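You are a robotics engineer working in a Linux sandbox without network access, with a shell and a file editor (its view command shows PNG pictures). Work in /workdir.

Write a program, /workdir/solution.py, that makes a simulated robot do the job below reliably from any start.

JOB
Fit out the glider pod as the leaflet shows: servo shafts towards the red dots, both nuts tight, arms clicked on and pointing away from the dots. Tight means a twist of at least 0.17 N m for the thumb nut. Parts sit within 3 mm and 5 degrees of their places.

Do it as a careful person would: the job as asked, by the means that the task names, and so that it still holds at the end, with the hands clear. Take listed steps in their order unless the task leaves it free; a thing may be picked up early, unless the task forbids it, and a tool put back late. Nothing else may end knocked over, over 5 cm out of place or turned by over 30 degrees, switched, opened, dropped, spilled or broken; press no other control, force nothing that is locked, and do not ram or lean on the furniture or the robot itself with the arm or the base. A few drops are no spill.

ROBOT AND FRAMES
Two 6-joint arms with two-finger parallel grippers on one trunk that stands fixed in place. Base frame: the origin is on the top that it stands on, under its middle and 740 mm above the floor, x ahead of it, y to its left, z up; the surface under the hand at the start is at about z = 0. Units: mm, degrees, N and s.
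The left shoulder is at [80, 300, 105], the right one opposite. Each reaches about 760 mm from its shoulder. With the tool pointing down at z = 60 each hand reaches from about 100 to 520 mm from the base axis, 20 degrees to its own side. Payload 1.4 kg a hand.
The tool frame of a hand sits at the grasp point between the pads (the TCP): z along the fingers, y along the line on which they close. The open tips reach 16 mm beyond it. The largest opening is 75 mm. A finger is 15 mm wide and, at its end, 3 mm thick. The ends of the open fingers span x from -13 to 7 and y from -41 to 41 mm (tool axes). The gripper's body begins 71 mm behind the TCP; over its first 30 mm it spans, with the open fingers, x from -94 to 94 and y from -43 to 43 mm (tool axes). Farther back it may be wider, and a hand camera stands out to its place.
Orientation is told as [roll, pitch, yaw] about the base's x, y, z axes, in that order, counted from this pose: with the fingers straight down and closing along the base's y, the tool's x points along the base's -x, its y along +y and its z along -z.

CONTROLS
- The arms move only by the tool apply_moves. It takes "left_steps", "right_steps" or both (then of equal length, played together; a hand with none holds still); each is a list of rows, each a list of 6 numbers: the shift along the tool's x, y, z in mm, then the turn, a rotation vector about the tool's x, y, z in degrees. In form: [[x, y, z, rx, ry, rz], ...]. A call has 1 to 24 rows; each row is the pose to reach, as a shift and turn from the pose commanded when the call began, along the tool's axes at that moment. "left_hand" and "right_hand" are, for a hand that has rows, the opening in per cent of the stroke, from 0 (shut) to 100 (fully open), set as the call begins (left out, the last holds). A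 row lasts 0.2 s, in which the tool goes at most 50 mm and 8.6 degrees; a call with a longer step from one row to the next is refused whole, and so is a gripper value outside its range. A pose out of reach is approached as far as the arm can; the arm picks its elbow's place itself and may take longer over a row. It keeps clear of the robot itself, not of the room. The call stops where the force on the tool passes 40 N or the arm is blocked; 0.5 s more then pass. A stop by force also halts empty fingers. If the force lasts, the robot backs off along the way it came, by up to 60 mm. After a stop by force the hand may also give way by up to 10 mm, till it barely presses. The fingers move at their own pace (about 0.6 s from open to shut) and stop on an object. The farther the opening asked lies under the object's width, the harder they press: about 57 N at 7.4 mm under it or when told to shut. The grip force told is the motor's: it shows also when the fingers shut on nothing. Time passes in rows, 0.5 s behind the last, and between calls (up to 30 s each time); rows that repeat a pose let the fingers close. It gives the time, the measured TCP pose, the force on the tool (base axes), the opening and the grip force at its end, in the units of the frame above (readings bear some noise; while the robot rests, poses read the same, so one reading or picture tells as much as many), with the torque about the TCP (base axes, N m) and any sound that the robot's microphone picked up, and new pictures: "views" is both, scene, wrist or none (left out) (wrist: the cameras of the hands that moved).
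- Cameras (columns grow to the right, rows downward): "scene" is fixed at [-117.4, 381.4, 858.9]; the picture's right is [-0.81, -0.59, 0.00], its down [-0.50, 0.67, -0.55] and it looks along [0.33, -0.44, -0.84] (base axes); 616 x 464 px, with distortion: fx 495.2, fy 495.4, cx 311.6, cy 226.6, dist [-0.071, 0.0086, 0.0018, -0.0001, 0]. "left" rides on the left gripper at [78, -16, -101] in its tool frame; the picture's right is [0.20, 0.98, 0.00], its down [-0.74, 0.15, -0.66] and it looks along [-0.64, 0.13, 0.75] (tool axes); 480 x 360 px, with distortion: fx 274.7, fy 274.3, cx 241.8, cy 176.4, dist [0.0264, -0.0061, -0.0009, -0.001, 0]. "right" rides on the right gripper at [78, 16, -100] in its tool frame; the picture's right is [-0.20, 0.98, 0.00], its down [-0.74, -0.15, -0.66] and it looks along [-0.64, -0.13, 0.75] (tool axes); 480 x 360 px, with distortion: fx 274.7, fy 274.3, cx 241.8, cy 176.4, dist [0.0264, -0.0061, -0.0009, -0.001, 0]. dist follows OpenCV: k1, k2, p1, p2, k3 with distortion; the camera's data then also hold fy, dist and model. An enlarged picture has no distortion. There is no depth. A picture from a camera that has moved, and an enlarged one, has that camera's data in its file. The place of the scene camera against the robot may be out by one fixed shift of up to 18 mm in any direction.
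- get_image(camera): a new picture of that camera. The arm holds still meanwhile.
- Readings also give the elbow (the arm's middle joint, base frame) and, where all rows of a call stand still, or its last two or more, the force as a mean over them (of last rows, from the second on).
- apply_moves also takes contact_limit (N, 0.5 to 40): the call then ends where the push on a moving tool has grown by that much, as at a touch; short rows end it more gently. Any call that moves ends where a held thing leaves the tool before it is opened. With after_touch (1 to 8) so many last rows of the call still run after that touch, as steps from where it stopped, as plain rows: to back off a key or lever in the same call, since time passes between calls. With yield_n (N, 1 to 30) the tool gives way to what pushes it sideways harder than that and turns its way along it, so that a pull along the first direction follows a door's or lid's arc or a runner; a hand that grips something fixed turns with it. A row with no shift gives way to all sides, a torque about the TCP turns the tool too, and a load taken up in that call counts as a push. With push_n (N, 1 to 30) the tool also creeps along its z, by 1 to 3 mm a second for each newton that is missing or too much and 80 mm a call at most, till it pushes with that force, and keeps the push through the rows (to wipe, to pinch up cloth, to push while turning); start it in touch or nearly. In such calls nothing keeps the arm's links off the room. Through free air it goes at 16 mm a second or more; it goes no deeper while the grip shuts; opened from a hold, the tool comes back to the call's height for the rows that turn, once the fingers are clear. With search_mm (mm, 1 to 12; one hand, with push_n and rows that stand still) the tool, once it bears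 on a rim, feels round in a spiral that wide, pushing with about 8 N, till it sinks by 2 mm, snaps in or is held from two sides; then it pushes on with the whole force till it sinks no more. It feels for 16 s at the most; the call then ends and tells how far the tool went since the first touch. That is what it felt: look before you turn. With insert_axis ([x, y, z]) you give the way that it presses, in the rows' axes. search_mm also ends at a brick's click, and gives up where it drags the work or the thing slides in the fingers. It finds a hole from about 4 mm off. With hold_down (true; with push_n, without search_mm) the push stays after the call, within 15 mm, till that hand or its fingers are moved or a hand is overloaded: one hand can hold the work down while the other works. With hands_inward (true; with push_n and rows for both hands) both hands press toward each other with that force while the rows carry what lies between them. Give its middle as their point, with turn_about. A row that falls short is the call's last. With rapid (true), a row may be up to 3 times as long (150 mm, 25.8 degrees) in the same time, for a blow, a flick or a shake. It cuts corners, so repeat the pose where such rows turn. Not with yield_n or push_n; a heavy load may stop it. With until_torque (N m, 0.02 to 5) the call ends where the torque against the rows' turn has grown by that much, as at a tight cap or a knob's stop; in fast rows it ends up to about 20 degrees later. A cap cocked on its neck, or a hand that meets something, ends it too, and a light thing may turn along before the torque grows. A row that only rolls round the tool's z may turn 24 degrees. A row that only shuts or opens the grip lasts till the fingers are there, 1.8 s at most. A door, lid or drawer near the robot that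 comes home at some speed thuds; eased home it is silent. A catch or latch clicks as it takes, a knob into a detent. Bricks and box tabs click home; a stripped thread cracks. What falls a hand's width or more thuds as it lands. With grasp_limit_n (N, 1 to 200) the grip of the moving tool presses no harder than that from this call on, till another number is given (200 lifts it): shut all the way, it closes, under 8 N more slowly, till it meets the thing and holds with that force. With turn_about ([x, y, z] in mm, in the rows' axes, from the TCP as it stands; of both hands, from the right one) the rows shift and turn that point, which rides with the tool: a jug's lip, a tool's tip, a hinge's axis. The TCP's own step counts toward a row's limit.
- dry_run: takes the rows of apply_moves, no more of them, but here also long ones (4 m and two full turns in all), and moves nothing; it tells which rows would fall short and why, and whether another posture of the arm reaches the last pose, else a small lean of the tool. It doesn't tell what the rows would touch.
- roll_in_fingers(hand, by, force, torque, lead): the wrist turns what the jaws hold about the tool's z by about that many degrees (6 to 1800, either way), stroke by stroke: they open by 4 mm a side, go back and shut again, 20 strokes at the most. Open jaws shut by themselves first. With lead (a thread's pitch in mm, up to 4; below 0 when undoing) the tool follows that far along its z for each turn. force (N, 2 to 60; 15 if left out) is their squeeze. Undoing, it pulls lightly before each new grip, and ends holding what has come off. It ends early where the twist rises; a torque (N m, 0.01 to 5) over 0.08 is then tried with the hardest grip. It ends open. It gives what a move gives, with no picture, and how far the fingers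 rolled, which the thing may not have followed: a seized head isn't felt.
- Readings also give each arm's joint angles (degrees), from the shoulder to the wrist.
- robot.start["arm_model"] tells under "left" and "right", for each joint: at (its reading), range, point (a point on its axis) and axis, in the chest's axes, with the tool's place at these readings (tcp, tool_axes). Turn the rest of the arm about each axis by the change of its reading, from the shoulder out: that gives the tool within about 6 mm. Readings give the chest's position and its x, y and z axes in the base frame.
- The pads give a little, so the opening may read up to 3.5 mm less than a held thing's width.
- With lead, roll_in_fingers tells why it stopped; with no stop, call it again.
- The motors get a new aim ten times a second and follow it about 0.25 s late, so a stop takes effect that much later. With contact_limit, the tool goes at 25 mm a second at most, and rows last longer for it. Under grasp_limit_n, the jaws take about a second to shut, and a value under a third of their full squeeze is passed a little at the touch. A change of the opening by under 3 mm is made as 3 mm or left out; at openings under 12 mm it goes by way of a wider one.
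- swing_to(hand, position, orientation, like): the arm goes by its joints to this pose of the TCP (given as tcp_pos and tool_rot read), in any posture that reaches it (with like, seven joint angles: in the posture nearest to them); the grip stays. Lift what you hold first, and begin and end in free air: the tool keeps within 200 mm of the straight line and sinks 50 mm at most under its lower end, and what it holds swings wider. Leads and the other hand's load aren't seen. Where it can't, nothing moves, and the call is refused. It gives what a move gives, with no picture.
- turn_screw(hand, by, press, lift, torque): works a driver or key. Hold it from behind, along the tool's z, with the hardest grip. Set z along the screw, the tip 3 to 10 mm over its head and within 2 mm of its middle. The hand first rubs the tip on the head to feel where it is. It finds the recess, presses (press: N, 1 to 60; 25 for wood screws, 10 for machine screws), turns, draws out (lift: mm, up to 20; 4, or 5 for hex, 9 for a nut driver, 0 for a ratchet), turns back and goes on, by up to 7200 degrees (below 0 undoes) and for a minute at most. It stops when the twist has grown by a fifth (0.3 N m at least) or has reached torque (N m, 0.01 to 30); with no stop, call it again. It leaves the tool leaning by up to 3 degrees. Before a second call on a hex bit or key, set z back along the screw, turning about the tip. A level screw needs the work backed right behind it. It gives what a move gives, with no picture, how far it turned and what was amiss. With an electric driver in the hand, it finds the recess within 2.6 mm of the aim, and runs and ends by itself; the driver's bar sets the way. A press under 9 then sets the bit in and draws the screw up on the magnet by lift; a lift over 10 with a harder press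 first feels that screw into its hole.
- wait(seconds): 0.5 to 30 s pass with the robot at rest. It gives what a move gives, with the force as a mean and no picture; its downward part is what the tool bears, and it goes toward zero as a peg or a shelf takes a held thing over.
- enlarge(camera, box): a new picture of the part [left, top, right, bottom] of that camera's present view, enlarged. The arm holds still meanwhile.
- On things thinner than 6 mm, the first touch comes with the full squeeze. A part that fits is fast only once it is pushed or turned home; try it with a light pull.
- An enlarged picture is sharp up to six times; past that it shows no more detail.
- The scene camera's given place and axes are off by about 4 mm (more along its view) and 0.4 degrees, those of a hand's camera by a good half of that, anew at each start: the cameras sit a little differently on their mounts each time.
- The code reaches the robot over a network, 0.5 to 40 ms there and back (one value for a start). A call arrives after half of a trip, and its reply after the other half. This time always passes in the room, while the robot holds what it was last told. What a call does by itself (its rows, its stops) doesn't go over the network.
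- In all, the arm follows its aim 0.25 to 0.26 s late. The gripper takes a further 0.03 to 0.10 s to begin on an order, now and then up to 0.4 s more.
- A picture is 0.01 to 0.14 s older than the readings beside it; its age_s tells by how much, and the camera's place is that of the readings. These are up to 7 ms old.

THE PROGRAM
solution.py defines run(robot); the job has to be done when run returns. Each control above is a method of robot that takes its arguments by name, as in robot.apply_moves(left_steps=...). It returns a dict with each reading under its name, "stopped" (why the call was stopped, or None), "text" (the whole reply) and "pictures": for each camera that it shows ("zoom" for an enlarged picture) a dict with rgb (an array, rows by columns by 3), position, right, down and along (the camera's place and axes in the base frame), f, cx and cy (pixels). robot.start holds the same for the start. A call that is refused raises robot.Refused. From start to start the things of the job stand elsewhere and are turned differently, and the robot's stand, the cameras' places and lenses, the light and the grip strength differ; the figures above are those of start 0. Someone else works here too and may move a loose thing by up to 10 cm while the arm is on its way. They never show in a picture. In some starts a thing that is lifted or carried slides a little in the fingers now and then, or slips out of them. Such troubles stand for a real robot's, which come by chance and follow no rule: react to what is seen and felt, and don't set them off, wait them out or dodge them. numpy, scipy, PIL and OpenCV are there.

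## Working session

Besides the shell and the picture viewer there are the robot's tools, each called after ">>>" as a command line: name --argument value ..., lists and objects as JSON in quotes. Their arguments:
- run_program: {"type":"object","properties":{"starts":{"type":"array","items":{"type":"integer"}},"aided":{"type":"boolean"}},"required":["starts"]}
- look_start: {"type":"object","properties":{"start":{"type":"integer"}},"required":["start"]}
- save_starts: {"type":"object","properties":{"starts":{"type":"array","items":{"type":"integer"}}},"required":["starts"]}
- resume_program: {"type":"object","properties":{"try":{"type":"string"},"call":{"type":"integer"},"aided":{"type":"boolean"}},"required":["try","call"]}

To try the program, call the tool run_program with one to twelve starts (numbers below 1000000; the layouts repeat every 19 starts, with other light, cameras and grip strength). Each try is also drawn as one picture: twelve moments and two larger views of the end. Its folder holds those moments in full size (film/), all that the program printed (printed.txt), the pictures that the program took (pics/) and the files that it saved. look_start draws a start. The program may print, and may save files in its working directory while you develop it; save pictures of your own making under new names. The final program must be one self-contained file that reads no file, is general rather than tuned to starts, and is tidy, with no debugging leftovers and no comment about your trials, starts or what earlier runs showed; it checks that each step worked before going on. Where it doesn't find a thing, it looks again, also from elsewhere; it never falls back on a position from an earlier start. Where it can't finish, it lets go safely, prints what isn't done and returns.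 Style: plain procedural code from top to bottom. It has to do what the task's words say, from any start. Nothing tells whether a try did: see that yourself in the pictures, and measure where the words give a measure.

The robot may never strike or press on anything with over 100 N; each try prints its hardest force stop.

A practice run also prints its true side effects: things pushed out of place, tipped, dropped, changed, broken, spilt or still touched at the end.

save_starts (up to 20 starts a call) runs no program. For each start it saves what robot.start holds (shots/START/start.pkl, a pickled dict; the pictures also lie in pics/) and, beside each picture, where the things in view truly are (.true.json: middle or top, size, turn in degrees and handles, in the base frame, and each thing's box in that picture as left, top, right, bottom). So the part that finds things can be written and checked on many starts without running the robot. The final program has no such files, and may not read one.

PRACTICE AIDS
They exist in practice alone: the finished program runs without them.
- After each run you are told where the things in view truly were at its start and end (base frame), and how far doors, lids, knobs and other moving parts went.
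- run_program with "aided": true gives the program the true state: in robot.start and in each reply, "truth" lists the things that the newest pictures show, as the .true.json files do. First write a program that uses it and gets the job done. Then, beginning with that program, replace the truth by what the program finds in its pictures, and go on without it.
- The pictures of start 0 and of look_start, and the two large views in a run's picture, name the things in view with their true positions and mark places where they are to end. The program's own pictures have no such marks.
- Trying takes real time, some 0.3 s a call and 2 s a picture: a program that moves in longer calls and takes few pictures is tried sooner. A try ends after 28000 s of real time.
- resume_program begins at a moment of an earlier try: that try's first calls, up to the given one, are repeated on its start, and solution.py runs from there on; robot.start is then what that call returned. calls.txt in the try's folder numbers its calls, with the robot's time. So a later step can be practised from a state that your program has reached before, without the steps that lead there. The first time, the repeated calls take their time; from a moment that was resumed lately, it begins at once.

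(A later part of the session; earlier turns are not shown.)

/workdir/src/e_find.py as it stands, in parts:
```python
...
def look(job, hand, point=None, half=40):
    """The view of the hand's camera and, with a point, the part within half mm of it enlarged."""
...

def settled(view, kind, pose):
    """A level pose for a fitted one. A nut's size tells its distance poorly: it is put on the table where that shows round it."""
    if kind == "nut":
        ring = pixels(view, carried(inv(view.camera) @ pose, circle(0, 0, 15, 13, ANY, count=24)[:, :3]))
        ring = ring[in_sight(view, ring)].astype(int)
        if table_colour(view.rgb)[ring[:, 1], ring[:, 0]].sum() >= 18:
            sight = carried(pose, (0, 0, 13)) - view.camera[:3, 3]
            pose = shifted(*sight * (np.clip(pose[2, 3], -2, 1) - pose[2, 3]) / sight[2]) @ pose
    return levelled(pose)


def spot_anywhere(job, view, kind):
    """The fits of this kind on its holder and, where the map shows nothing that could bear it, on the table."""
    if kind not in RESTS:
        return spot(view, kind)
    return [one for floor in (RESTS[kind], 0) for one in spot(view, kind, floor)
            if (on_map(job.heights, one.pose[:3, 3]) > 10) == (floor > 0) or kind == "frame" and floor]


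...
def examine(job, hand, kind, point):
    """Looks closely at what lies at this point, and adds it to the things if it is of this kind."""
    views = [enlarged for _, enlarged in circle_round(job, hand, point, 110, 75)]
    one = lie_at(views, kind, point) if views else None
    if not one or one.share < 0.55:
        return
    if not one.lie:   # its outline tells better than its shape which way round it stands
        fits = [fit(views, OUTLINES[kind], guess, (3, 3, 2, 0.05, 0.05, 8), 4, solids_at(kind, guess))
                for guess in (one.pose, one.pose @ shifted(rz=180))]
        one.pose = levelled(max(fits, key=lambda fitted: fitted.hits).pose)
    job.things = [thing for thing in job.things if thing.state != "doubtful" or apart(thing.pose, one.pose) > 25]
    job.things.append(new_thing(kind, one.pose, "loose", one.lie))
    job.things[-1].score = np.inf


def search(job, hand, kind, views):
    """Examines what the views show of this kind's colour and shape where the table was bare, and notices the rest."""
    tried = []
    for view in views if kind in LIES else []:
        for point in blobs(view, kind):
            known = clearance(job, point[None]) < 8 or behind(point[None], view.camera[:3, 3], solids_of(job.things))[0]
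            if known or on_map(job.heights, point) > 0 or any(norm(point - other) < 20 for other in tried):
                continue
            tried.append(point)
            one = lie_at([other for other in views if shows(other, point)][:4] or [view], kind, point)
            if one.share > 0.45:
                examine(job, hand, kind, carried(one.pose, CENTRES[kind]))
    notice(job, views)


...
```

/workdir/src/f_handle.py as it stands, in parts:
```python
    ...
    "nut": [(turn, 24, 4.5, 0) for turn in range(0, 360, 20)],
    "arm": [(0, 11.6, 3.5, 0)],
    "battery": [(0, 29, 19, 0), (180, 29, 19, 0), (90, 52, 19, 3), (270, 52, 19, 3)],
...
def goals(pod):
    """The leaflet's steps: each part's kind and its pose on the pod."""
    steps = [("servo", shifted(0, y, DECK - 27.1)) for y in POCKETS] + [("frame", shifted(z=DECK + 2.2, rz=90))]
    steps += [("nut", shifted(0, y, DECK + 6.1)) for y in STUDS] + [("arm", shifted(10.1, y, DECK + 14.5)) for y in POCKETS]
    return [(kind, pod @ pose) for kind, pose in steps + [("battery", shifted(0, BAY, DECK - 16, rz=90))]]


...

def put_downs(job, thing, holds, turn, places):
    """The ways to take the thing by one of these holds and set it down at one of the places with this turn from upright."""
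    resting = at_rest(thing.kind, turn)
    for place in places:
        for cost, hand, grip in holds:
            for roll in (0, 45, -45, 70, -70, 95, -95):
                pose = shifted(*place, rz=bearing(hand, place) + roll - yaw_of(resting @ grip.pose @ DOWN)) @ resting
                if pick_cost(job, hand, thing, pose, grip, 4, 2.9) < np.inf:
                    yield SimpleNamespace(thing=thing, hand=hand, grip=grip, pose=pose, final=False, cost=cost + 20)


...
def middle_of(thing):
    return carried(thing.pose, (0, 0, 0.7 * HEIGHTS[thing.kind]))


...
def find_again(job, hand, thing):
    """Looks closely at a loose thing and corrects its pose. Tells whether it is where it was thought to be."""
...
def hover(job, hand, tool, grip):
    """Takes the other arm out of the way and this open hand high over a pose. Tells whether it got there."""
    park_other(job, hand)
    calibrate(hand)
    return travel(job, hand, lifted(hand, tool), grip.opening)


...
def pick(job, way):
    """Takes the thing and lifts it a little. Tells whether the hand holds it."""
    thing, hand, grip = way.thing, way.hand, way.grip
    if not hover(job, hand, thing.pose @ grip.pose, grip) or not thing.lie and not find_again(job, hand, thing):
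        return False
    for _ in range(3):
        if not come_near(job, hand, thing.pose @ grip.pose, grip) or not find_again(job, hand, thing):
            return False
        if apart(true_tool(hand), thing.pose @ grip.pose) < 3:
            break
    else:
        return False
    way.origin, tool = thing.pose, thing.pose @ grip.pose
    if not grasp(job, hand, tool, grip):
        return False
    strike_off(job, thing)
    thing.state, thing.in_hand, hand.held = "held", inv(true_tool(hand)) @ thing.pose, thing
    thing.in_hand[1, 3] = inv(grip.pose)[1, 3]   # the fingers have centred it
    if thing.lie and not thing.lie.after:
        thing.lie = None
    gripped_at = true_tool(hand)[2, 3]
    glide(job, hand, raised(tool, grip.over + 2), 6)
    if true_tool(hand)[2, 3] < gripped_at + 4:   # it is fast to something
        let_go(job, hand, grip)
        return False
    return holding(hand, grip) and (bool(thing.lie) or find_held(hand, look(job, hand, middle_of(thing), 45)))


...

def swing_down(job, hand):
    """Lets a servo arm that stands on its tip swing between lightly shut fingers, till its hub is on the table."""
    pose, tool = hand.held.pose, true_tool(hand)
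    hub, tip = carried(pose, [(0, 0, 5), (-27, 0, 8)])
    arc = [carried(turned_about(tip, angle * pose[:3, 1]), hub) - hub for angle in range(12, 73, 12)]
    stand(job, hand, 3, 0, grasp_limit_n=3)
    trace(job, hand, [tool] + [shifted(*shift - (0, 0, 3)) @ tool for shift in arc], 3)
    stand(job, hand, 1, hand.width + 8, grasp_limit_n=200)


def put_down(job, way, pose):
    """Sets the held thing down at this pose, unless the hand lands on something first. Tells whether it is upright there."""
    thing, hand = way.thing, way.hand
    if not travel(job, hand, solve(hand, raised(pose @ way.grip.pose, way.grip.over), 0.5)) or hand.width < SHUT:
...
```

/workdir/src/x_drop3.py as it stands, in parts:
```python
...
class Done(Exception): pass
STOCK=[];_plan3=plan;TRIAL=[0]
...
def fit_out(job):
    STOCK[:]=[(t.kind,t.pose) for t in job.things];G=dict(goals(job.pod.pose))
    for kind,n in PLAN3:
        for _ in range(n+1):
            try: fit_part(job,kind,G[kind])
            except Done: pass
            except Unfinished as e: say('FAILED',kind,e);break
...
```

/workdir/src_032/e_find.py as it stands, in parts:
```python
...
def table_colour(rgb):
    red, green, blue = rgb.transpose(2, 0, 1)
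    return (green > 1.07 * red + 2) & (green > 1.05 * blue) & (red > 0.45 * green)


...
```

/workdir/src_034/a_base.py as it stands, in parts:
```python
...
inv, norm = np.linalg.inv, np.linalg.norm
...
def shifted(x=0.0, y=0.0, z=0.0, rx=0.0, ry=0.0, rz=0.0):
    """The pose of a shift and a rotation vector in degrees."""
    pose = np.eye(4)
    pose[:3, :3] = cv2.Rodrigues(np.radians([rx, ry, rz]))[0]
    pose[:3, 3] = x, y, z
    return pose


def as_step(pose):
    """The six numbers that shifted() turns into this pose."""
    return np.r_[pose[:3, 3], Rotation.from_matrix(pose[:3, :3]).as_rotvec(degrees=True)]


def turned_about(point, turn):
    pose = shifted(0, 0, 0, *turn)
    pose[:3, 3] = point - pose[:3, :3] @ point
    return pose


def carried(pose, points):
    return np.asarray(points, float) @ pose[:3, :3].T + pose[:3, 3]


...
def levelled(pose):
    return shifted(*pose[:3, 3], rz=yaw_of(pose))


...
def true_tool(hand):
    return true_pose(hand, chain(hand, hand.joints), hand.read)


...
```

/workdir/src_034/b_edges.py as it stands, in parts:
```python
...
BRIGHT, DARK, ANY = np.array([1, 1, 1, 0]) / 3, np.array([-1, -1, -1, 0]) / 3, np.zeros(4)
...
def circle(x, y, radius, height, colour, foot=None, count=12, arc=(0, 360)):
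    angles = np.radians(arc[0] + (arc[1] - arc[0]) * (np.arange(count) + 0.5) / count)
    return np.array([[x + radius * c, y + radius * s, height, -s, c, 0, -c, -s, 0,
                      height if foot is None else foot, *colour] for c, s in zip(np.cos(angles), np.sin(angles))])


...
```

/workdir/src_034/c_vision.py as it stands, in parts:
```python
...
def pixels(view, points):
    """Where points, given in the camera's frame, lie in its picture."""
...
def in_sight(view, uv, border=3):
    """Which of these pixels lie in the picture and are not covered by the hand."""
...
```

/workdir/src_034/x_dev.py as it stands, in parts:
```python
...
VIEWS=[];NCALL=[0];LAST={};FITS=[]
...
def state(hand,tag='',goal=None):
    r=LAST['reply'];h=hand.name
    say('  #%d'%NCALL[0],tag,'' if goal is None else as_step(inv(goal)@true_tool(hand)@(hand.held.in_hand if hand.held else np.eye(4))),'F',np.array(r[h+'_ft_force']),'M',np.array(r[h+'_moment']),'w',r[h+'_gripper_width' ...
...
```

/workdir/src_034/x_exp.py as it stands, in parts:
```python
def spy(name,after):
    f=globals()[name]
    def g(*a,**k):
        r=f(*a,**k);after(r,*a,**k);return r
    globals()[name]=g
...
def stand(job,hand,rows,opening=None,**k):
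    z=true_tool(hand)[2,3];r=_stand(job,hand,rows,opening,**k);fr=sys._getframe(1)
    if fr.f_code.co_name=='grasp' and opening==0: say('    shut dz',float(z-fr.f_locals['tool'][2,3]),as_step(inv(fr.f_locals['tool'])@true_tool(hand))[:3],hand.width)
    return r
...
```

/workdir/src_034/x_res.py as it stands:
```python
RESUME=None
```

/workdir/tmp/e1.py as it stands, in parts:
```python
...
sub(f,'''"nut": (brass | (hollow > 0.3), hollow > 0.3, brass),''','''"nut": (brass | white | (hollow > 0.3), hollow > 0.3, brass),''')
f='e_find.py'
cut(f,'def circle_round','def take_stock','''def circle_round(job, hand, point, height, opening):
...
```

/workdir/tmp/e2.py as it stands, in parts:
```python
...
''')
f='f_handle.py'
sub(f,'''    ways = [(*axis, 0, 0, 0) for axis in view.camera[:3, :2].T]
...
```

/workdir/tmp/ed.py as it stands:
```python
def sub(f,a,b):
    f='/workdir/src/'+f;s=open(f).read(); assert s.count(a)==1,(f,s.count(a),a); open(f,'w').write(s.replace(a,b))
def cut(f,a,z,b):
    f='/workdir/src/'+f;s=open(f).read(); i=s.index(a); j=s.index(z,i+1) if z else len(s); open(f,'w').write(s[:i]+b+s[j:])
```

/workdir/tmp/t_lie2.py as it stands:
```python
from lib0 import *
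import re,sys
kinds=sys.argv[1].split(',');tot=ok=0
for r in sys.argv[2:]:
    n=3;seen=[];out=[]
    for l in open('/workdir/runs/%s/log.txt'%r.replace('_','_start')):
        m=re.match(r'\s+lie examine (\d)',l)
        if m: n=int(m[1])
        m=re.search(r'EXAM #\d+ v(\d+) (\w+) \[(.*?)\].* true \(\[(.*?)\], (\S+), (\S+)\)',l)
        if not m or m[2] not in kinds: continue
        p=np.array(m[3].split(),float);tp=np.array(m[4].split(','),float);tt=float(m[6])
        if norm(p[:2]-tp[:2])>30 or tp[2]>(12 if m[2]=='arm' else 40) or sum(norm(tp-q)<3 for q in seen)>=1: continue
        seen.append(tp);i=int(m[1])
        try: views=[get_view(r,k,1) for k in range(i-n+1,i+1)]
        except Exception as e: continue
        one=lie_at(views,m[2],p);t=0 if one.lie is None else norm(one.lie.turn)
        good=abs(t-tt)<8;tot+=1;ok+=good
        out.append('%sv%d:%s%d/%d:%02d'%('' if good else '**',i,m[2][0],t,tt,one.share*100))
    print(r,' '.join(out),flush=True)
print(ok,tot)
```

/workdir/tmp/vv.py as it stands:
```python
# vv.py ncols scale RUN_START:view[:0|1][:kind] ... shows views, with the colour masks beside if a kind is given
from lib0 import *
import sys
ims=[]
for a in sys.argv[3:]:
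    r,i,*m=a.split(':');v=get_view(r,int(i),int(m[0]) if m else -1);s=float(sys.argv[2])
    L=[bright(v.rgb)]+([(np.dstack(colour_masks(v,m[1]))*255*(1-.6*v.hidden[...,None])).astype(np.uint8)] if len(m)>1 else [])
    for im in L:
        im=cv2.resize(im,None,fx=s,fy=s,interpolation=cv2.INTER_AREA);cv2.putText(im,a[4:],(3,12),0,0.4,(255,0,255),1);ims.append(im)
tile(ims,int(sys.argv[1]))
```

```bash
cd /workdir/tmp && cat > e3.py <<'EOF'
from ed import *
f='e_find.py'
sub(f,'one.share < 0.55:\n        return\n','one.share < 0.5:\n        return\n')
sub(f,'if one.share > 0.45:','if one.share > 0.4:')
cut(f,'def settled','def spot_anywhere','''def settled(view, kind, pose):
    """A level pose for a fitted one. The size of a nut or an arm tells its distance poorly: where it is on the table, that counts."""
    ring = pixels(view, carried(inv(view.camera) @ pose, circle(0, 0, 15, 13, ANY, count=24)[:, :3]))
    ring = ring[in_sight(view, ring)].astype(int)
    if kind == "nut" and table_colour(view.rgb)[ring[:, 1], ring[:, 0]].sum() >= 18 or kind == "arm" and pose[2, 3] < 8:
        sight = carried(pose, (0, 0, 13)) - view.camera[:3, 3]
        pose = shifted(*sight * (np.clip(pose[2, 3], -2, 1) - pose[2, 3]) / sight[2]) @ pose
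    return levelled(pose)


''')
f='f_handle.py'
sub(f,'"arm": [(0, 11.6, 3.5, 0)],','"arm": [(0, 11.6, 3.5, 0), (180, 11.6, 3.5, 4)],')
sub(f,'''    if not hover(job, hand, thing.pose @ grip.pose, grip) or not thing.lie and not find_again(job, hand, thing):
        return False
''','''    if not hover(job, hand, thing.pose @ grip.pose, grip):
        return False
    _, down, depth = carried(inv(true_tool(hand) @ hand.mount), middle_of(thing))
    if abs(down) < 0.52 * depth and not thing.lie and not find_again(job, hand, thing):
        return False
''')
cut(f,'def swing_down','def put_down','''def swing_down(job, hand):
    """Lets a servo arm that stands on its tip swing between lightly shut fingers, till its hub is on the table."""
    pose, path = hand.held.pose, [true_tool(hand)]
    hub, tip = carried(pose, [(0, 0, 5), (-27, 0, 8)])
    for angle in range(12, 73, 12):   # the hand leans less as it sinks
        shift = carried(turned_about(tip, angle * pose[:3, 1]), hub) - hub - (0, 0, 3)
        path.append(shifted(*shift) @ turned_about(hub, -0.4 * angle * pose[:3, 1]) @ path[0])
    stand(job, hand, 3, 0, grasp_limit_n=3)
    trace(job, hand, path, 3)
    stand(job, hand, 1, hand.width + 8, grasp_limit_n=200)


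''')
f='x_drop3.py'
sub(f,"G=dict(goals(job.pod.pose))","G=dict(goals(job.pod.pose))\n    if RESUME: STOCK[:]=[(t.kind,t.pose) for t in job.things if not t.lie];LAST['taken']=['arm'];TRIAL[0]=20")
EOF
python e3.py; cd ..; ls runs/035_start140/ck*; cat > src/x_sw.py <<'EOF'

_trace=trace
def trace(job,hand,corners,pace,*a,**k):
    if sys._getframe(1).f_code.co_name!='swing_down': return _trace(job,hand,corners,pace,*a,**k)
    state(hand,'swing start');look(job,hand,carried(true_tool(hand),(0,0,15)),40)
    for p,q in zip(corners,corners[1:]):
        _trace(job,hand,[p,q],pace);state(hand,'sw v%d %s'%(len(VIEWS),as_step(inv(q)@true_tool(hand))));look(job,hand,carried(true_tool(hand),(0,0,15)),40)
_look_around4=look_around
def look_around(job,hand,thing):
    _look_around4(job,hand,thing)
    if LAST.get('swung'): raise Done()
spy('swing_down',lambda r,job,h: LAST.update(swung=1))
PLAN3=[('arm',0)]
EOF
echo "RESUME=('035_start140',378)" > src/x_res.py; ./build.sh src/x_dev.py src/x_exp.py src/x_res.py src/x_drop3.py src/x_sw.py
```

```text
runs/035_start140/ck_119.pkl
runs/035_start140/ck_174.pkl
runs/035_start140/ck_224.pkl
runs/035_start140/ck_274.pkl
runs/035_start140/ck_337.pkl
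runs/035_start140/ck_380.pkl
runs/035_start140/ck_428.pkl
runs/035_start140/ck_472.pkl
runs/035_start140/ck_821.pkl
runs/035_start140/ck_867.pkl
runs/035_start140/ck_909.pkl
runs/035_start140/ck_956.pkl
1930 solution.py
```

```bash
cd /workdir && echo "RESUME=('035_start140',380)" > src/x_res.py; ./build.sh src/x_dev.py src/x_exp.py src/x_res.py src/x_drop3.py src/x_sw.py
```

```text
1930 solution.py
```

>>> resume_program --try "035_start140" --call 380 --aided true

```text
start 140: the program ran to its end; ended at 563 s after 75 calls; force stops 0; side effects: none; picture: runs/036_start140/film.png
truly, at the start (base frame, mm): standard servo middle [303.0, 262.0, 23.0], turned -162.0 degrees; standard servo middle [482.0, 133.0, 23.0], turned -111.0 degrees; standard servo middle [389.0, 95.0, 23.0], turned -35.0 degrees; clamp frame middle [414.0, -85.0, 18.0], turned -90.0 degrees; receiver battery middle [496.0, -5.0, 15.0], turned -110.0 degrees; servo arm middle [282.0, -243.0, 21.0], turned -90.0 degrees; servo arm middle [334.0, -243.0, 21.0], turned -90.0 degrees; servo arm middle [386.0, -243.0, 21.0], turned -90.0 degrees; thumb nut middle [496.0, -155.0, 7.0], turned -139.0 degrees; thumb nut middle [357.0, -166.0, 7.0], turned -6.0 degrees; top spar middle [394.0, 343.0, 15.0], turned 0.0 degrees; top spar middle [394.0, 374.0, 15.0], turned 0.0 degrees; trailing edge strip middle [394.0, 405.0, 18.0], turned 0.0 degrees; leading edge strip middle [394.0, 436.0, 20.0], turned 0.0 degrees; slotted spar middle [394.0, 467.0, 19.0], turned 0.0 degrees; slotted spar middle [394.0, 498.0, 19.0], turned 0.0 degrees
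truly, at the end (base frame, mm): standard servo middle [482.0, 133.0, 23.0], turned -111.0 degrees; standard servo middle [389.0, 95.0, 23.0], turned -35.0 degrees; clamp frame middle [414.0, -85.0, 18.0], turned -90.0 degrees; receiver battery middle [496.0, -5.0, 15.0], turned -110.0 degrees; servo arm middle [282.0, -243.0, 21.0], turned -90.0 degrees; servo arm middle [334.0, -243.0, 21.0], turned -90.0 degrees; servo arm middle [468.0, -290.0, 5.0], turned -168.0 degrees; thumb nut middle [496.0, -155.0, 7.0], turned -139.0 degrees; thumb nut middle [357.0, -166.0, 7.0], turned -6.0 degrees; top spar middle [394.0, 374.0, 15.0], turned 0.0 degrees; trailing edge strip middle [394.0, 405.0, 18.0], turned 0.0 degrees; top spar middle [394.0, 343.0, 15.0], turned 0.0 degrees; leading edge strip middle [394.0, 436.0, 20.0], turned 0.0 degrees; slotted spar middle [394.0, 467.0, 19.0], turned 0.0 degrees; slotted spar middle [394.0, 498.0, 19.0], turned 0.0 degrees; wing joiner rod middle [467.0, 625.0, 24.0], turned -90.0 degrees
The pod is fitted out.
```

```bash
cd /workdir && cut -c1-200 runs/036_start140/log.txt; cd tmp; OMP_NUM_THREADS=1 python vv.py 4 0.7 $(for i in 1 2 3 4 5 6 7 8; do echo 036_140:$i:1; done)
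```

```text
WAY #380 arm right 11.60 42 False [ 392.22 -369.87   10.  ] 84.00 TURN
  #383 near True [  1.6  21.5 103.5  61.2 132.  103.1] [-1.79  0.28 -1.5  -0.23  0.05  0.12] F [ 2.7 -0.9  0.3] M [0.02 0.07 0.06] w 29.10 0.10 t 493.40
    tumbled v0 True [-1.85  0.17  2.25]
    shut dz 1.99 [-1.6   1.18 -1.1 ] 11.30
  #390 pick True  F [-2.3  0.6 -2. ] M [-0.06 -0.08 -0.03] w 11.30 58.10 t 498.20
  low 19 18 17 16 16 15 14 31 32 34 18
  #395 swing start  F [1.5 0.3 1.6] M [-0.02  0.07  0.07] w 12.00 7.30 t 506.70
  #399 sw v2 [ 3.51  0.32 -0.29 -0.2   1.81  0.58]  F [-1.  -0.2  2.2] M [0.1  0.04 0.02] w 12.10 5.30 t 509.10
  #403 sw v3 [ 0.45  2.57 -0.42 -0.77  1.29 -0.08]  F [ 8.4 -5.2  1.9] M [0.12 0.06 0.03] w 12.20 5.90 t 511.00
  #407 sw v4 [-4.82  0.89  2.63 -0.06  0.23  0.22]  F [ 2.4 -2.   1.6] M [0.06 0.01 0.01] w 12.00 5.30 t 512.90
  #411 sw v5 [-3.18  0.2   4.16  0.38  0.44  0.08]  F [-2.8  0.6  0.5] M [0.03 0.   0.04] w 12.00 5.90 t 514.90
  #415 sw v6 [ 0.66  0.39  1.67  0.46  0.94 -0.01]  F [-1.  -0.2  2.6] M [ 0.06  0.03 -0.01] w 12.00 4.60 t 516.80
  #419 sw v7 [ 3.63  0.68 -2.02 -0.11  1.81 -0.4 ]  F [ 3.6 -1.2  2.9] M [0.1  0.04 0.04] w 12.00 4.80 t 518.70
  #423 swung  F [ 1.8 -1.2  4.4] M [ 0.05 -0.02 -0.03] w 19.90 0.10 t 521.00
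  #428 put False at [ 465. -277.   27.]  F [-0.9  0.5 -2.1] M [ 0.05 -0.05 -0.01] w 23.90 0.00 t 524.70
    lie search 3 arm up sh 0.99 at [ 467. -293.    0.]
    lie examine 3 arm up sh 1.00 at [ 467. -293.    0.]
    v12 examine sh 0.69 104 [ 0.16 -0.62  1.98  0.   -0.   -1.13]
    v12 examine sh 0.12 18 [-0.57  0.31  1.61 -0.   -0.    0.  ]
  EXAM #454 v14 arm [ 465.1  -285.58    7.  ] up sh 1.00 at [ 467. -293.    0.] true ([468.0, -290.0, 5.0], -168.0, 0)
  around [('servo', 472, 138, 1), ('servo', 378, 102, 2), ('servo', 290, 267, 2), ('battery', 488, 3, 3), ('nut', 494, -146, -2), ('nut', 353, -161, -2), ('arm', 340, -239, 16), ('arm', 287, -238, 16)
CK 454
END 455
```

View /workdir/tmp/a.png

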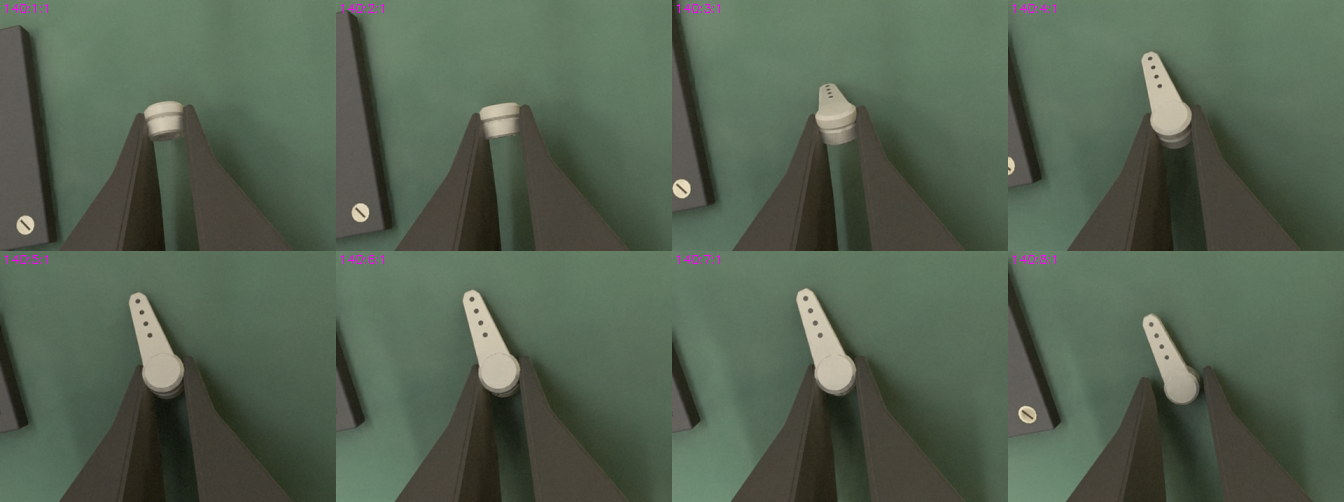

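```bash
cd /workdir && echo "RESUME=None" > src/x_res.py; sed -i "s/^PLAN3=.*/PLAN3=[('arm',5),('servo',2)]/" src/x_drop3.py; ./build.sh src/x_dev.py src/x_exp.py src/x_res.py src/x_drop3.py
```

```text
1917 solution.py
```

>>> run_program --starts '[117,140,141,146,148,123]' --aided true

```text
start 117: the program ran to its end; ended at 1442 s after 1073 calls; force stops 0; side effects: none; picture: runs/037_start117/film.png
truly, at the start (base frame, mm): standard servo middle [152.0, 159.0, 23.0], turned -113.0 degrees; standard servo middle [307.0, 97.0, 23.0], turned 35.0 degrees; standard servo middle [401.0, -82.0, 23.0], turned 45.0 degrees; clamp frame middle [314.0, -185.0, 18.0], turned -90.0 degrees; receiver battery middle [289.0, -37.0, 15.0], turned 66.0 degrees; servo arm middle [182.0, -343.0, 21.0], turned -90.0 degrees; servo arm middle [234.0, -343.0, 21.0], turned -90.0 degrees; servo arm middle [286.0, -343.0, 21.0], turned -90.0 degrees; thumb nut middle [241.0, -278.0, 7.0], turned -135.0 degrees; thumb nut middle [380.0, -350.0, 7.0], turned -139.0 degrees; trailing edge strip middle [294.0, 305.0, 18.0], turned 0.0 degrees; top spar middle [294.0, 274.0, 15.0], turned 0.0 degrees; leading edge strip middle [294.0, 336.0, 20.0], turned 0.0 degrees; top spar middle [294.0, 243.0, 15.0], turned 0.0 degrees; slotted spar middle [294.0, 367.0, 19.0], turned 0.0 degrees; slotted spar middle [294.0, 398.0, 19.0], turned 0.0 degrees
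truly, at the end (base frame, mm): standard servo middle [404.0, 162.0, 10.0], turned 124.0 degrees; standard servo middle [401.0, -82.0, 23.0], turned 45.0 degrees; clamp frame middle [314.0, -185.0, 18.0], turned -90.0 degrees; receiver battery middle [289.0, -37.0, 15.0], turned 66.0 degrees; servo arm middle [182.0, -343.0, 21.0], turned -90.0 degrees; servo arm middle [234.0, -343.0, 21.0], turned -90.0 degrees; servo arm middle [433.0, -424.0, 5.0], turned -12.0 degrees; thumb nut middle [241.0, -278.0, 7.0], turned -135.0 degrees; thumb nut middle [380.0, -350.0, 7.0], turned -139.0 degrees; slotted spar middle [294.0, 367.0, 19.0], turned 0.0 degrees; slotted spar middle [294.0, 398.0, 19.0], turned 0.0 degrees; leading edge strip middle [294.0, 336.0, 20.0], turned 0.0 degrees; trailing edge strip middle [294.0, 305.0, 18.0], turned 0.0 degrees; top spar middle [294.0, 274.0, 15.0], turned 0.0 degrees; top spar middle [294.0, 243.0, 15.0], turned 0.0 degrees; wing joiner rod middle [367.0, 525.0, 24.0], turned -90.0 degrees
The pod is fitted out.

start 140: the program ran to its end; ended at 989 s after 722 calls; force stops 0; side effects: none; picture: runs/037_start140/film.png
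truly, at the start (base frame, mm): standard servo middle [303.0, 262.0, 23.0], turned -162.0 degrees; standard servo middle [482.0, 133.0, 23.0], turned -111.0 degrees; standard servo middle [389.0, 95.0, 23.0], turned -35.0 degrees; clamp frame middle [414.0, -85.0, 18.0], turned -90.0 degrees; receiver battery middle [496.0, -5.0, 15.0], turned -110.0 degrees; servo arm middle [282.0, -243.0, 21.0], turned -90.0 degrees; servo arm middle [334.0, -243.0, 21.0], turned -90.0 degrees; servo arm middle [386.0, -243.0, 21.0], turned -90.0 degrees; thumb nut middle [496.0, -155.0, 7.0], turned -139.0 degrees; thumb nut middle [357.0, -166.0, 7.0], turned -6.0 degrees; top spar middle [394.0, 343.0, 15.0], turned 0.0 degrees; top spar middle [394.0, 374.0, 15.0], turned 0.0 degrees; trailing edge strip middle [394.0, 405.0, 18.0], turned 0.0 degrees; leading edge strip middle [394.0, 436.0, 20.0], turned 0.0 degrees; slotted spar middle [394.0, 467.0, 19.0], turned 0.0 degrees; slotted spar middle [394.0, 498.0, 19.0], turned 0.0 degrees
truly, at the end (base frame, mm): standard servo middle [303.0, 262.0, 23.0], turned -162.0 degrees; standard servo middle [482.0, 133.0, 23.0], turned -111.0 degrees; standard servo middle [202.0, -394.0, 10.0], turned 66.0 degrees; clamp frame middle [414.0, -85.0, 18.0], turned -90.0 degrees; receiver battery middle [496.0, -5.0, 15.0], turned -110.0 degrees; servo arm middle [282.0, -243.0, 21.0], turned -90.0 degrees; servo arm middle [334.0, -243.0, 21.0], turned -90.0 degrees; servo arm middle [86.0, -34.0, 5.0], turned 28.0 degrees; thumb nut middle [496.0, -155.0, 7.0], turned -139.0 degrees; thumb nut middle [357.0, -166.0, 7.0], turned -6.0 degrees; top spar middle [394.0, 374.0, 15.0], turned 0.0 degrees; trailing edge strip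 middle [394.0, 405.0, 18.0], turned 0.0 degrees; top spar middle [394.0, 343.0, 15.0], turned 0.0 degrees; leading edge strip middle [394.0, 436.0, 20.0], turned 0.0 degrees; slotted spar middle [394.0, 467.0, 19.0], turned 0.0 degrees
The pod is fitted out.

start 141: the program ran to its end; ended at 1298 s after 920 calls; force stops 0; side effects: none; picture: runs/037_start141/film.png
truly, at the start (base frame, mm): standard servo middle [490.0, -164.0, 23.0], turned -151.0 degrees; standard servo middle [367.0, 82.0, 23.0], turned 112.0 degrees; standard servo middle [461.0, 178.0, 23.0], turned -161.0 degrees; clamp frame middle [414.0, -185.0, 18.0], turned -90.0 degrees; receiver battery middle [482.0, -291.0, 15.0], turned -88.0 degrees; servo arm middle [282.0, -343.0, 21.0], turned -90.0 degrees; servo arm middle [334.0, -343.0, 21.0], turned -90.0 degrees; servo arm middle [386.0, -343.0, 21.0], turned -90.0 degrees; thumb nut middle [104.0, -134.0, 7.0], turned 0.0 degrees; trailing edge strip middle [394.0, 305.0, 18.0], turned 0.0 degrees; top spar middle [394.0, 274.0, 15.0], turned 0.0 degrees; leading edge strip middle [394.0, 336.0, 20.0], turned 0.0 degrees; top spar middle [394.0, 243.0, 15.0], turned 0.0 degrees; slotted spar middle [394.0, 367.0, 19.0], turned 0.0 degrees; slotted spar middle [394.0, 398.0, 19.0], turned 0.0 degrees; wing joiner rod middle [467.0, 525.0, 24.0], turned -90.0 degrees
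truly, at the end (base frame, mm): standard servo middle [490.0, -164.0, 23.0], turned -151.0 degrees; standard servo middle [367.0, 82.0, 23.0], turned 112.0 degrees; standard servo middle [436.0, -67.0, 10.0], turned 86.0 degrees; clamp frame middle [414.0, -186.0, 18.0], turned -90.0 degrees; receiver battery middle [482.0, -291.0, 15.0], turned -88.0 degrees; servo arm middle [282.0, -343.0, 21.0], turned -90.0 degrees; servo arm middle [127.0, -250.0, 5.0], turned 90.0 degrees; servo arm middle [386.0, -343.0, 21.0], turned -90.0 degrees; thumb nut middle [104.0, -134.0, 7.0], turned 0.0 degrees; thumb nut middle [205.0, -477.0, 7.0], turned 158.0 degrees; slotted spar middle [394.0, 367.0, 19.0], turned 0.0 degrees; leading edge strip middle [394.0, 336.0, 20.0], turned 0.0 degrees; slotted spar middle [394.0, 398.0, 19.0], turned 0.0 degrees; trailing edge strip middle [394.0, 305.0, 18.0], turned 0.0 degrees; top spar middle [394.0, 274.0, 15.0], turned 0.0 degrees; top spar middle [394.0, 243.0, 15.0], turned 0.0 degrees
The pod is fitted out.

start 146: the program ran to its end; ended at 1324 s after 1244 calls; force stops 0; side effects: none; picture: runs/037_start146/film.png
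truly, at the start (base frame, mm): standard servo middle [323.0, 294.0, 23.0], turned 1.0 degrees; standard servo middle [389.0, 197.0, 23.0], turned -15.0 degrees; clamp frame middle [414.0, -35.0, 18.0], turned -90.0 degrees; receiver battery middle [452.0, 181.0, 15.0], turned 108.0 degrees; servo arm middle [282.0, -193.0, 21.0], turned -90.0 degrees; servo arm middle [334.0, -193.0, 21.0], turned -90.0 degrees; servo arm middle [386.0, -193.0, 21.0], turned -90.0 degrees; thumb nut middle [411.0, -247.0, 15.0], turned 14.0 degrees; thumb nut middle [336.0, -123.0, 7.0], turned 151.0 degrees; top spar middle [394.0, 393.0, 15.0], turned 0.0 degrees; top spar middle [394.0, 424.0, 15.0], turned 0.0 degrees; trailing edge strip middle [394.0, 455.0, 18.0], turned 0.0 degrees; leading edge strip middle [394.0, 486.0, 20.0], turned 0.0 degrees; slotted spar middle [394.0, 517.0, 19.0], turned 0.0 degrees; slotted spar middle [394.0, 548.0, 19.0], turned 0.0 degrees; glider leaflet middle [638.0, 34.0, 133.0], turned -89.0 degrees
truly, at the end (base frame, mm): standard servo middle [323.0, 294.0, 23.0], turned 1.0 degrees; standard servo middle [480.0, 20.0, 23.0], turned -157.0 degrees; standard servo middle [236.0, -160.0, 14.0], turned 167.0 degrees; clamp frame middle [414.0, -35.0, 18.0], turned -90.0 degrees; receiver battery middle [452.0, 181.0, 15.0], turned 108.0 degrees; servo arm middle [282.0, -193.0, 21.0], turned -90.0 degrees; servo arm middle [334.0, -193.0, 21.0], turned -90.0 degrees; servo arm middle [397.0, 309.0, 3.0], turned -13.0 degrees; thumb nut middle [411.0, -247.0, 15.0], turned 14.0 degrees; thumb nut middle [336.0, -123.0, 7.0], turned 151.0 degrees; top spar middle [394.0, 393.0, 15.0], turned 0.0 degrees; top spar middle [394.0,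 424.0, 15.0], turned 0.0 degrees; trailing edge strip middle [394.0, 455.0, 18.0], turned 0.0 degrees; leading edge strip middle [394.0, 486.0, 20.0], turned 0.0 degrees; slotted spar middle [394.0, 517.0, 19.0], turned 0.0 degrees; slotted spar middle [394.0, 548.0, 19.0], turned 0.0 degrees
The pod is fitted out.

start 148: the program ran to its end; ended at 2255 s after 1623 calls; force stops 1, the hardest at 43 N; side effects: none; picture: runs/037_start148/film.png
truly, at the start (base frame, mm): standard servo middle [254.0, -94.0, 23.0], turned 7.0 degrees; standard servo middle [390.0, 26.0, 23.0], turned -77.0 degrees; standard servo middle [397.0, -142.0, 23.0], turned 43.0 degrees; clamp frame middle [314.0, -135.0, 18.0], turned -90.0 degrees; receiver battery middle [310.0, 74.0, 15.0], turned -171.0 degrees; servo arm middle [182.0, -293.0, 21.0], turned -90.0 degrees; servo arm middle [234.0, -293.0, 21.0], turned -90.0 degrees; servo arm middle [286.0, -293.0, 21.0], turned -90.0 degrees; thumb nut middle [365.0, -339.0, 7.0], turned -3.0 degrees; thumb nut middle [377.0, -219.0, 7.0], turned 94.0 degrees; top spar middle [294.0, 293.0, 15.0], turned 0.0 degrees; top spar middle [294.0, 324.0, 15.0], turned 0.0 degrees; trailing edge strip middle [294.0, 355.0, 18.0], turned 0.0 degrees; leading edge strip middle [294.0, 386.0, 20.0], turned 0.0 degrees; slotted spar middle [294.0, 417.0, 19.0], turned 0.0 degrees; slotted spar middle [294.0, 448.0, 19.0], turned 0.0 degrees
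truly, at the end (base frame, mm): standard servo middle [254.0, -94.0, 23.0], turned 7.0 degrees; standard servo middle [350.0, 250.0, 23.0], turned 151.0 degrees; standard servo middle [397.0, -142.0, 23.0], turned 43.0 degrees; clamp frame middle [314.0, -135.0, 18.0], turned -90.0 degrees; receiver battery middle [310.0, 74.0, 15.0], turned -171.0 degrees; servo arm middle [182.0, -293.0, 21.0], turned -90.0 degrees; servo arm middle [234.0, -293.0, 21.0], turned -90.0 degrees; thumb nut middle [365.0, -339.0, 7.0], turned -3.0 degrees; thumb nut middle [377.0, -219.0, 7.0], turned 94.0 degrees; leading edge strip middle [294.0, 386.0, 20.0], turned 0.0 degrees; trailing edge strip middle [294.0, 355.0, 18.0], turned 0.0 degrees; slotted spar middle [294.0, 417.0, 19.0], turned 0.0 degrees; top spar middle [292.0, 315.0, 15.0], turned -4.0 degrees; slotted spar middle [294.0, 448.0, 19.0], turned 0.0 degrees; top spar middle [290.0, 293.0, 15.0], turned 0.0 degrees; locating rod middle [401.0, 575.0, 23.0], turned -90.0 degrees
The pod is fitted out.

start 123: the program ran to its end; ended at 1180 s after 993 calls; force stops 0; side effects: none; picture: runs/037_start123/film.png
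truly, at the start (base frame, mm): standard servo middle [529.0, 341.0, 23.0], turned -118.0 degrees; standard servo middle [430.0, 380.0, 23.0], turned 89.0 degrees; standard servo middle [406.0, 174.0, 23.0], turned -73.0 degrees; clamp frame middle [414.0, 15.0, 18.0], turned -90.0 degrees; receiver battery middle [493.0, 171.0, 15.0], turned 129.0 degrees; servo arm middle [282.0, -143.0, 21.0], turned -90.0 degrees; servo arm middle [334.0, -143.0, 21.0], turned -90.0 degrees; servo arm middle [386.0, -143.0, 21.0], turned -90.0 degrees; thumb nut middle [352.0, -281.0, 7.0], turned 131.0 degrees; thumb nut middle [488.0, -92.0, 7.0], turned 81.0 degrees; top spar middle [394.0, 443.0, 15.0], turned 0.0 degrees; top spar middle [394.0, 474.0, 15.0], turned 0.0 degrees; trailing edge strip middle [394.0, 505.0, 18.0], turned 0.0 degrees; leading edge strip middle [394.0, 536.0, 20.0], turned 0.0 degrees; slotted spar middle [394.0, 567.0, 19.0], turned 0.0 degrees; slotted spar middle [394.0, 598.0, 19.0], turned 0.0 degrees
truly, at the end (base frame, mm): standard servo middle [529.0, 341.0, 23.0], turned -118.0 degrees; standard servo middle [430.0, 380.0, 23.0], turned 89.0 degrees; standard servo middle [423.0, 316.0, 10.0], turned 156.0 degrees; clamp frame middle [414.0, 15.0, 18.0], turned -90.0 degrees; receiver battery middle [493.0, 171.0, 15.0], turned 129.0 degrees; servo arm middle [282.0, -143.0, 21.0], turned -90.0 degrees; servo arm middle [334.0, -143.0, 21.0], turned -90.0 degrees; servo arm middle [104.0, -25.0, 5.0], turned -97.0 degrees; thumb nut middle [352.0, -281.0, 7.0], turned 131.0 degrees; thumb nut middle [488.0, -92.0, 7.0], turned 81.0 degrees; top spar middle [394.0, 443.0, 15.0], turned 0.0 degrees; top spar middle [394.0, 474.0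, 15.0], turned 0.0 degrees; trailing edge strip middle [394.0, 505.0, 18.0], turned 0.0 degrees; leading edge strip middle [394.0, 536.0, 20.0], turned 0.0 degrees; slotted spar middle [394.0, 567.0, 19.0], turned 0.0 degrees; slotted spar middle [394.0, 598.0, 19.0], turned 0.0 degrees
The pod is fitted out.
```

```bash
cd /workdir; for s in 117 140 141 146 148 123; do echo "== $s"; python tmp/sd.py 037_$s | cut -c1-800; done
```

```text
== 117
|a#133R/11/0 OK 
DROP X[v44 0,-180 00 t179] |a#209R/33/0 M p X[v51 0,-180 99 t179] |a#253L/11/25 M p X[v58 0,-180 00 t179] |a#296L/11/42 T p X[v66 0,-16 99 t16] |a#346L/11/0 T OK X[v76 0,-16 00 t16] |a#397L/11/0 T OK 
DROP X[v84 -90,0 90 t90] |a#440L/10/0 M p X[v92 -90,0 95 t90] |a#487L/33/50 T PICK! X[v100 -90,0 94 t90] |a#527L/10/25 M p X[v107 -90,0 94 t90] |a#570L/33/42 T p X[v114 0,-16 99 t16] |a#612R/11/-12 T OK 
DROP X[v122 -90,0 84 t90] |a#659L/10/0 M p X[v129 -90,0 89 t90] |a#702L/10/0 M p X[v136 -90,0 89 t90] |a#743L/33/42 T p X[v143 0,-16 00 t16] |a#785R/11/0 T OK X[v154 0,-16 00 t16] |a#843R/11/0 T OK 
DROP X[v163 90,0 87 t90] |s#901L/20/0 OK 
DROP X[v172 -90,0 86 t90] |s#947L/54/34 T p X[v179 up 68 t0] |s#989L/20/0 OK 
DROP |s#1023L/20/0 OK 
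DROP X[v194 90,0 80 t90]
== 140
|a#124R/11/0 OK |a#164R/11/0 OK 
DROP X[v49 0,-180 98 t179] Survey X[v57 0,-180 88 t179] Survey X[v65 0,-180 91 t179] Survey X[v73 90,0 78 t179] Survey X[v89 0,-180 90 t179] Survey X[v97 0,-180 86 t179] FAILED(arm no arm is to be found within) |s#359L/20/0 OK 
DROP X[v106 90,0 79 t90] |s#405L/39/0 M PICK! X[v113 90,0 79 t90] |s#447L/54/0 M p X[v120 90,0 83 t90] |s#492R/54/50 T p X[v127 up 64 t0] |s#577R/20/0 OK 
DROP Survey X[v152 up 64 t0] |s#674R/20/0 OK 
DROP X[v161 90,0 85 t90]
== 141
|a#124R/11/0 OK 
DROP X[v42 0,-180 97 t179] |a#164R/11/12 PICK! Survey X[v62 0,-180 91 t179] Survey X[v78 0,-180 82 t179] Survey X[v89 0,-180 81 t179] Survey X[v97 0,-180 92 t179] |a#369L/11/0 M TUMB!v98 PICK! Survey X[v117 0,-180 90 t179] Survey X[v133 0,-180 82 t179] Survey X[v149 0,-180 87 t179] FAILED(arm no arm is to be found within) |s#539L/20/12 OK 
DROP X[v159 -90,0 77 t86] |s#616L/39/0 M p X[v166 -90,0 85 t90] |s#659L/54/34 T p X[v173 up 75 t0] |s#702L/20/12 r |s#729R/20/0 OK 
DROP X[v187 -90,0 85 t90] |s#779L/54/-25 T PICK! X[v196 -90,0 83 t90] |s#824L/54/50 T p X[v203 up 75 t0] |s#869R/20/0 OK 
DROP X[v212 90,0 84 t90]
== 146
|a#119R/11/12 OK 
DROP X[v44 up 99 t0] X[v47 0,-180 00 t0] X[v50 0,-180 00 t0] |a#210R/11/12 OK X[v61 up 99 t0] X[v64 0,-180 00 t0] X[v67 0,-180 00 t0] |a#325R/11/12 OK 
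DROP X[v76 0,-180 99 t179] X[v79 0,-180 99 t0] |a#421R/11/0 M p X[v87 0,-180 99 t179] X[v90 0,-180 99 t0] X[v93 0,-180 00 t0] |a#529R/11/42 T p X[v101 up 97 t0] X[v104 0,-180 99 t0] X[v107 0,-180 00 t0] |a#654R/11/-12 OK 
DROP X[v116 up 98 t0] |a#750R/11/-12 OK 
DROP X[v125 0,-16 99 t16] |a#853L/11/0 T OK 
DROP X[v133 0,-16 99 t16] |s#911L/20/0 OK 
DROP X[v142 up 66 t0] |s#957L/20/0 OK 
DROP X[v150 90,0 78 t90] |s#1071R/39/0 M p X[v157 90,0 84 t90] |s#1121L/54/42 T p X[v164 up 55 t0] |s#1195L/20/12 OK 
DROP X[v173 -90,0 77 t107]
== 148
|a#134R/11/0 OK 
DROP X[v41 0,-180 98 t179] Survey STOP(#197 arm was blocke) X[v51 up 72 t0] Survey X[v59 0,-180 98 t179] X[v59 0,-180 99 t179] |a#236L/11/-12 PICK! Survey STOP(#266 arm was blocke) X[v70 0,-180 72 t0] Survey X[v78 0,-16 00 t179] X[v78 0,-180 98 t179] |a#308L/11/-25 M TUMB!v79 PICK! Survey STOP(#349 arm was blocke) X[v90 0,-180 85 t0] Survey X[v98 0,-180 99 t179] X[v98 0,-180 98 t179] |a#385L/11/-15 M PICK! Survey STOP(#429 arm was blocke) X[v112 up 72 t0] X[v112 up 66 t0] Survey X[v120 0,-180 00 t179] X[v120 0,-180 98 t179] |a#468L/11/-12 PICK! Survey STOP(#498 arm was blocke) X[v131 0,-180 85 t0] Survey X[v139 0,-180 99 t179] X[v139 0,-180 99 t179] |a#538L/11/-34 M PICK! Survey STOP(#582 arm was blocke) X[v153 0,-180 71 t0] X[v154 0,-16 99 t0] Survey X[v162 0,-16 98 t179] X[v162 0,-180 96
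DROP X[v314 90,0 81 t90] |s#1305L/54/0 M p X[v322 90,0 84 t90] |s#1351L/54/-25 T p Survey X[v337 up 46 t0] Survey |s#1443L/20/0 OK 
DROP X[v354 90,0 79 t90] |s#1489L/39/0 M p X[v362 90,0 76 t90] |s#1535L/54/34 T p X[v369 up 68 t0] |s#1576L/20/0 OK 
DROP X[v378 up 59 t0]
== 123
|a#119L/11/34 OK 
DROP X[v43 90,0 88 t90] |a#190L/10/0 M p X[v50 90,0 87 t90] |a#270L/10/0 M p X[v57 90,0 88 t90] |a#353L/10/0 M p X[v64 90,0 88 t90] |a#403L/33/-34 T p X[v71 up 99 t0] |a#455R/11/12 r |a#495L/11/0 OK 
DROP Survey X[v87 0,-180 84 t179] Survey X[v95 0,-180 91 t179] Survey X[v103 0,-180 93 t179] Survey X[v119 0,-180 86 t179] Survey X[v127 0,-180 92 t179] FAILED(arm no arm is to be found within) |s#669L/20/0 OK 
DROP X[v136 up 54 t0] |s#715L/20/0 OK 
DROP X[v145 -90,0 80 t90] |s#812R/39/0 M p X[v152 -90,0 83 t90] |s#866L/54/-25 T p X[v159 up 56 t0] |s#943L/20/0 OK 
DROP X[v168 90,0 80 t90]
```

```bash
cd /workdir && grep -n "EXAM" runs/037_start146/log.txt | head -4 | cut -c1-200; grep -n -B4 -A6 "#197" runs/037_start148/log.txt | cut -c1-330; grep -n "STOP" runs/037_start148/log.txt | grep -v blocked | cut -c1-300; grep -n "EXAM\|WAY" runs/037_start148/log.txt | head -12| cut -c1-200; cd tmp; OMP_NUM_THREADS=1 python vv.py 4 0.7 037_146:47:1:arm 037_146:50:1:arm 037_148:41:1:arm 037_148:51:1:arm
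```

```text
30:  EXAM #165 v44 arm [ 321.75 -387.71    7.  ] up sh 0.99 at [ 329. -392.    0.] true ([336.0, -391.0, 5.0], -114.0, 0)
33:  EXAM #177 v47 arm [ 321.04 -167.27    5.69] (0, -180, 0) sh 1.00 at [ 312. -188.   10.] true ([334.0, -193.0, 21.0], -90.0, 0)
36:  EXAM #190 v50 arm [ 268.08 -174.11    5.69] (0, -180, 0) sh 1.00 at [ 260. -186.   10.] true ([282.0, -193.0, 21.0], -90.0, 0)
69:  EXAM #263 v61 arm [ 322.59 -387.36    7.  ] up sh 0.99 at [ 329. -391.    0.] true ([336.0, -390.0, 5.0], -113.0, 0)
27-  around [('servo', 390, 25, 1), ('battery', 314, 79, 3), ('servo', 389, -146, 1), ('nut?', 533, -191, 1), ('nut', 351, -342, -2), ('nut', 368, -220, -2), ('frame', 308, -132, 17), ('arm', 177, -284, 18), ('arm', 229, -287, 19), ('servo', 250, -87, 0)]
28-CK 170
29-  survey left
30-    lie search 4 arm (0, -180, 0) sh 0.51 at [177. 304.  10.]
31:  #197 apply_moves STOP stopped in row 17 (left hand): the arm was blocked (arm near the robot's body); the commanded pose is now the measured one stopped in row 17 (left hand): the arm was blocked (arm near the robot's body); the commanded pose is now the measured one
32-  #198 apply_moves   left hand out of reach, approached as far as the arm can: row 3 (row 3: the arm would meet the robot's body; short by 6.0 mm and 4.0 degrees)
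33-    lie examine 2 arm up sh 0.72 at [171. 292.   0.]
34-    v50 examine sh 0.17 17 [ 1.14 -0.23  3.19  0.   -0.   -2.04]
35-    v50 examine sh 0.10 10 [ 2.37 -1.46  0.83  0.    0.    1.18]
36-  EXAM #206 v51 arm [180.46 297.14   3.  ] up sh 0.72 at [171. 292.   0.] true ([182.0, -293.0, 21.0], -90.0, 0)
37-  survey right
202:  #850 apply_moves STOP stopped in row 5 (left hand): the force on the tool passed its limit at 43 N (the readings are from after the stop); the commanded pose is now the measured one stopped in row 5 (left hand): the force on the tool passed its limit at 43 N (the readings are from after the st
7:WAY #134 arm right 11.60 0 True [ 281.02 -291.15   18.78] -3.07 
26:  EXAM #170 v41 arm [  85.34 -389.83    3.  ] (0, -180, 0) sh 0.98 at [  82. -397.   10.] true ([107.0, -399.0, 5.0], -19.0, 179)
36:  EXAM #206 v51 arm [180.46 297.14   3.  ] up sh 0.72 at [171. 292.   0.] true ([182.0, -293.0, 21.0], -90.0, 0)
39:  EXAM #232 v59 arm [  83.51 -391.67    3.  ] (0, -180, 0) sh 0.98 at [  81. -399.   10.] true ([107.0, -399.0, 5.0], -19.0, 179)
41:  EXAM #232 v59 arm [  82.83 -391.18    3.  ] (0, -180, 0) sh 0.99 at [  80. -399.   10.] true ([107.0, -399.0, 5.0], -19.0, 179)
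42:WAY #236 arm left 11.60 -12 True [169.88 291.6    3.19] -174.04 
55:  EXAM #275 v70 arm [179.95 294.     7.  ] (0, -180, 0) sh 0.72 at [187. 288.  10.] true ([182.0, -293.0, 21.0], -90.0, 0)
58:  EXAM #301 v78 arm [  83.98 -391.58    6.09] (0, -16, 0) sh 1.00 at [  80. -400.    2.] true ([107.0, -399.0, 5.0], -19.0, 179)
60:  EXAM #301 v78 arm [  83.39 -391.46    3.  ] (0, -180, 0) sh 0.98 at [  81. -399.   10.] true ([107.0, -399.0, 5.0], -19.0, 179)
61:WAY #308 arm left 11.60 -25 False [186.77 288.34  10.  ] -12.00 MOVE
72:  EXAM #353 v90 arm [178.65 297.38   3.  ] (0, -180, 0) sh 0.85 at [186. 290.  10.] true ([182.0, -293.0, 21.0], -90.0, 0)
75:  EXAM #379 v98 arm [  83.05 -391.38    3.  ] (0, -180, 0) sh 0.99 at [  80. -399.   10.] true ([107.0, -399.0, 5.0], -19.0, 179)
```

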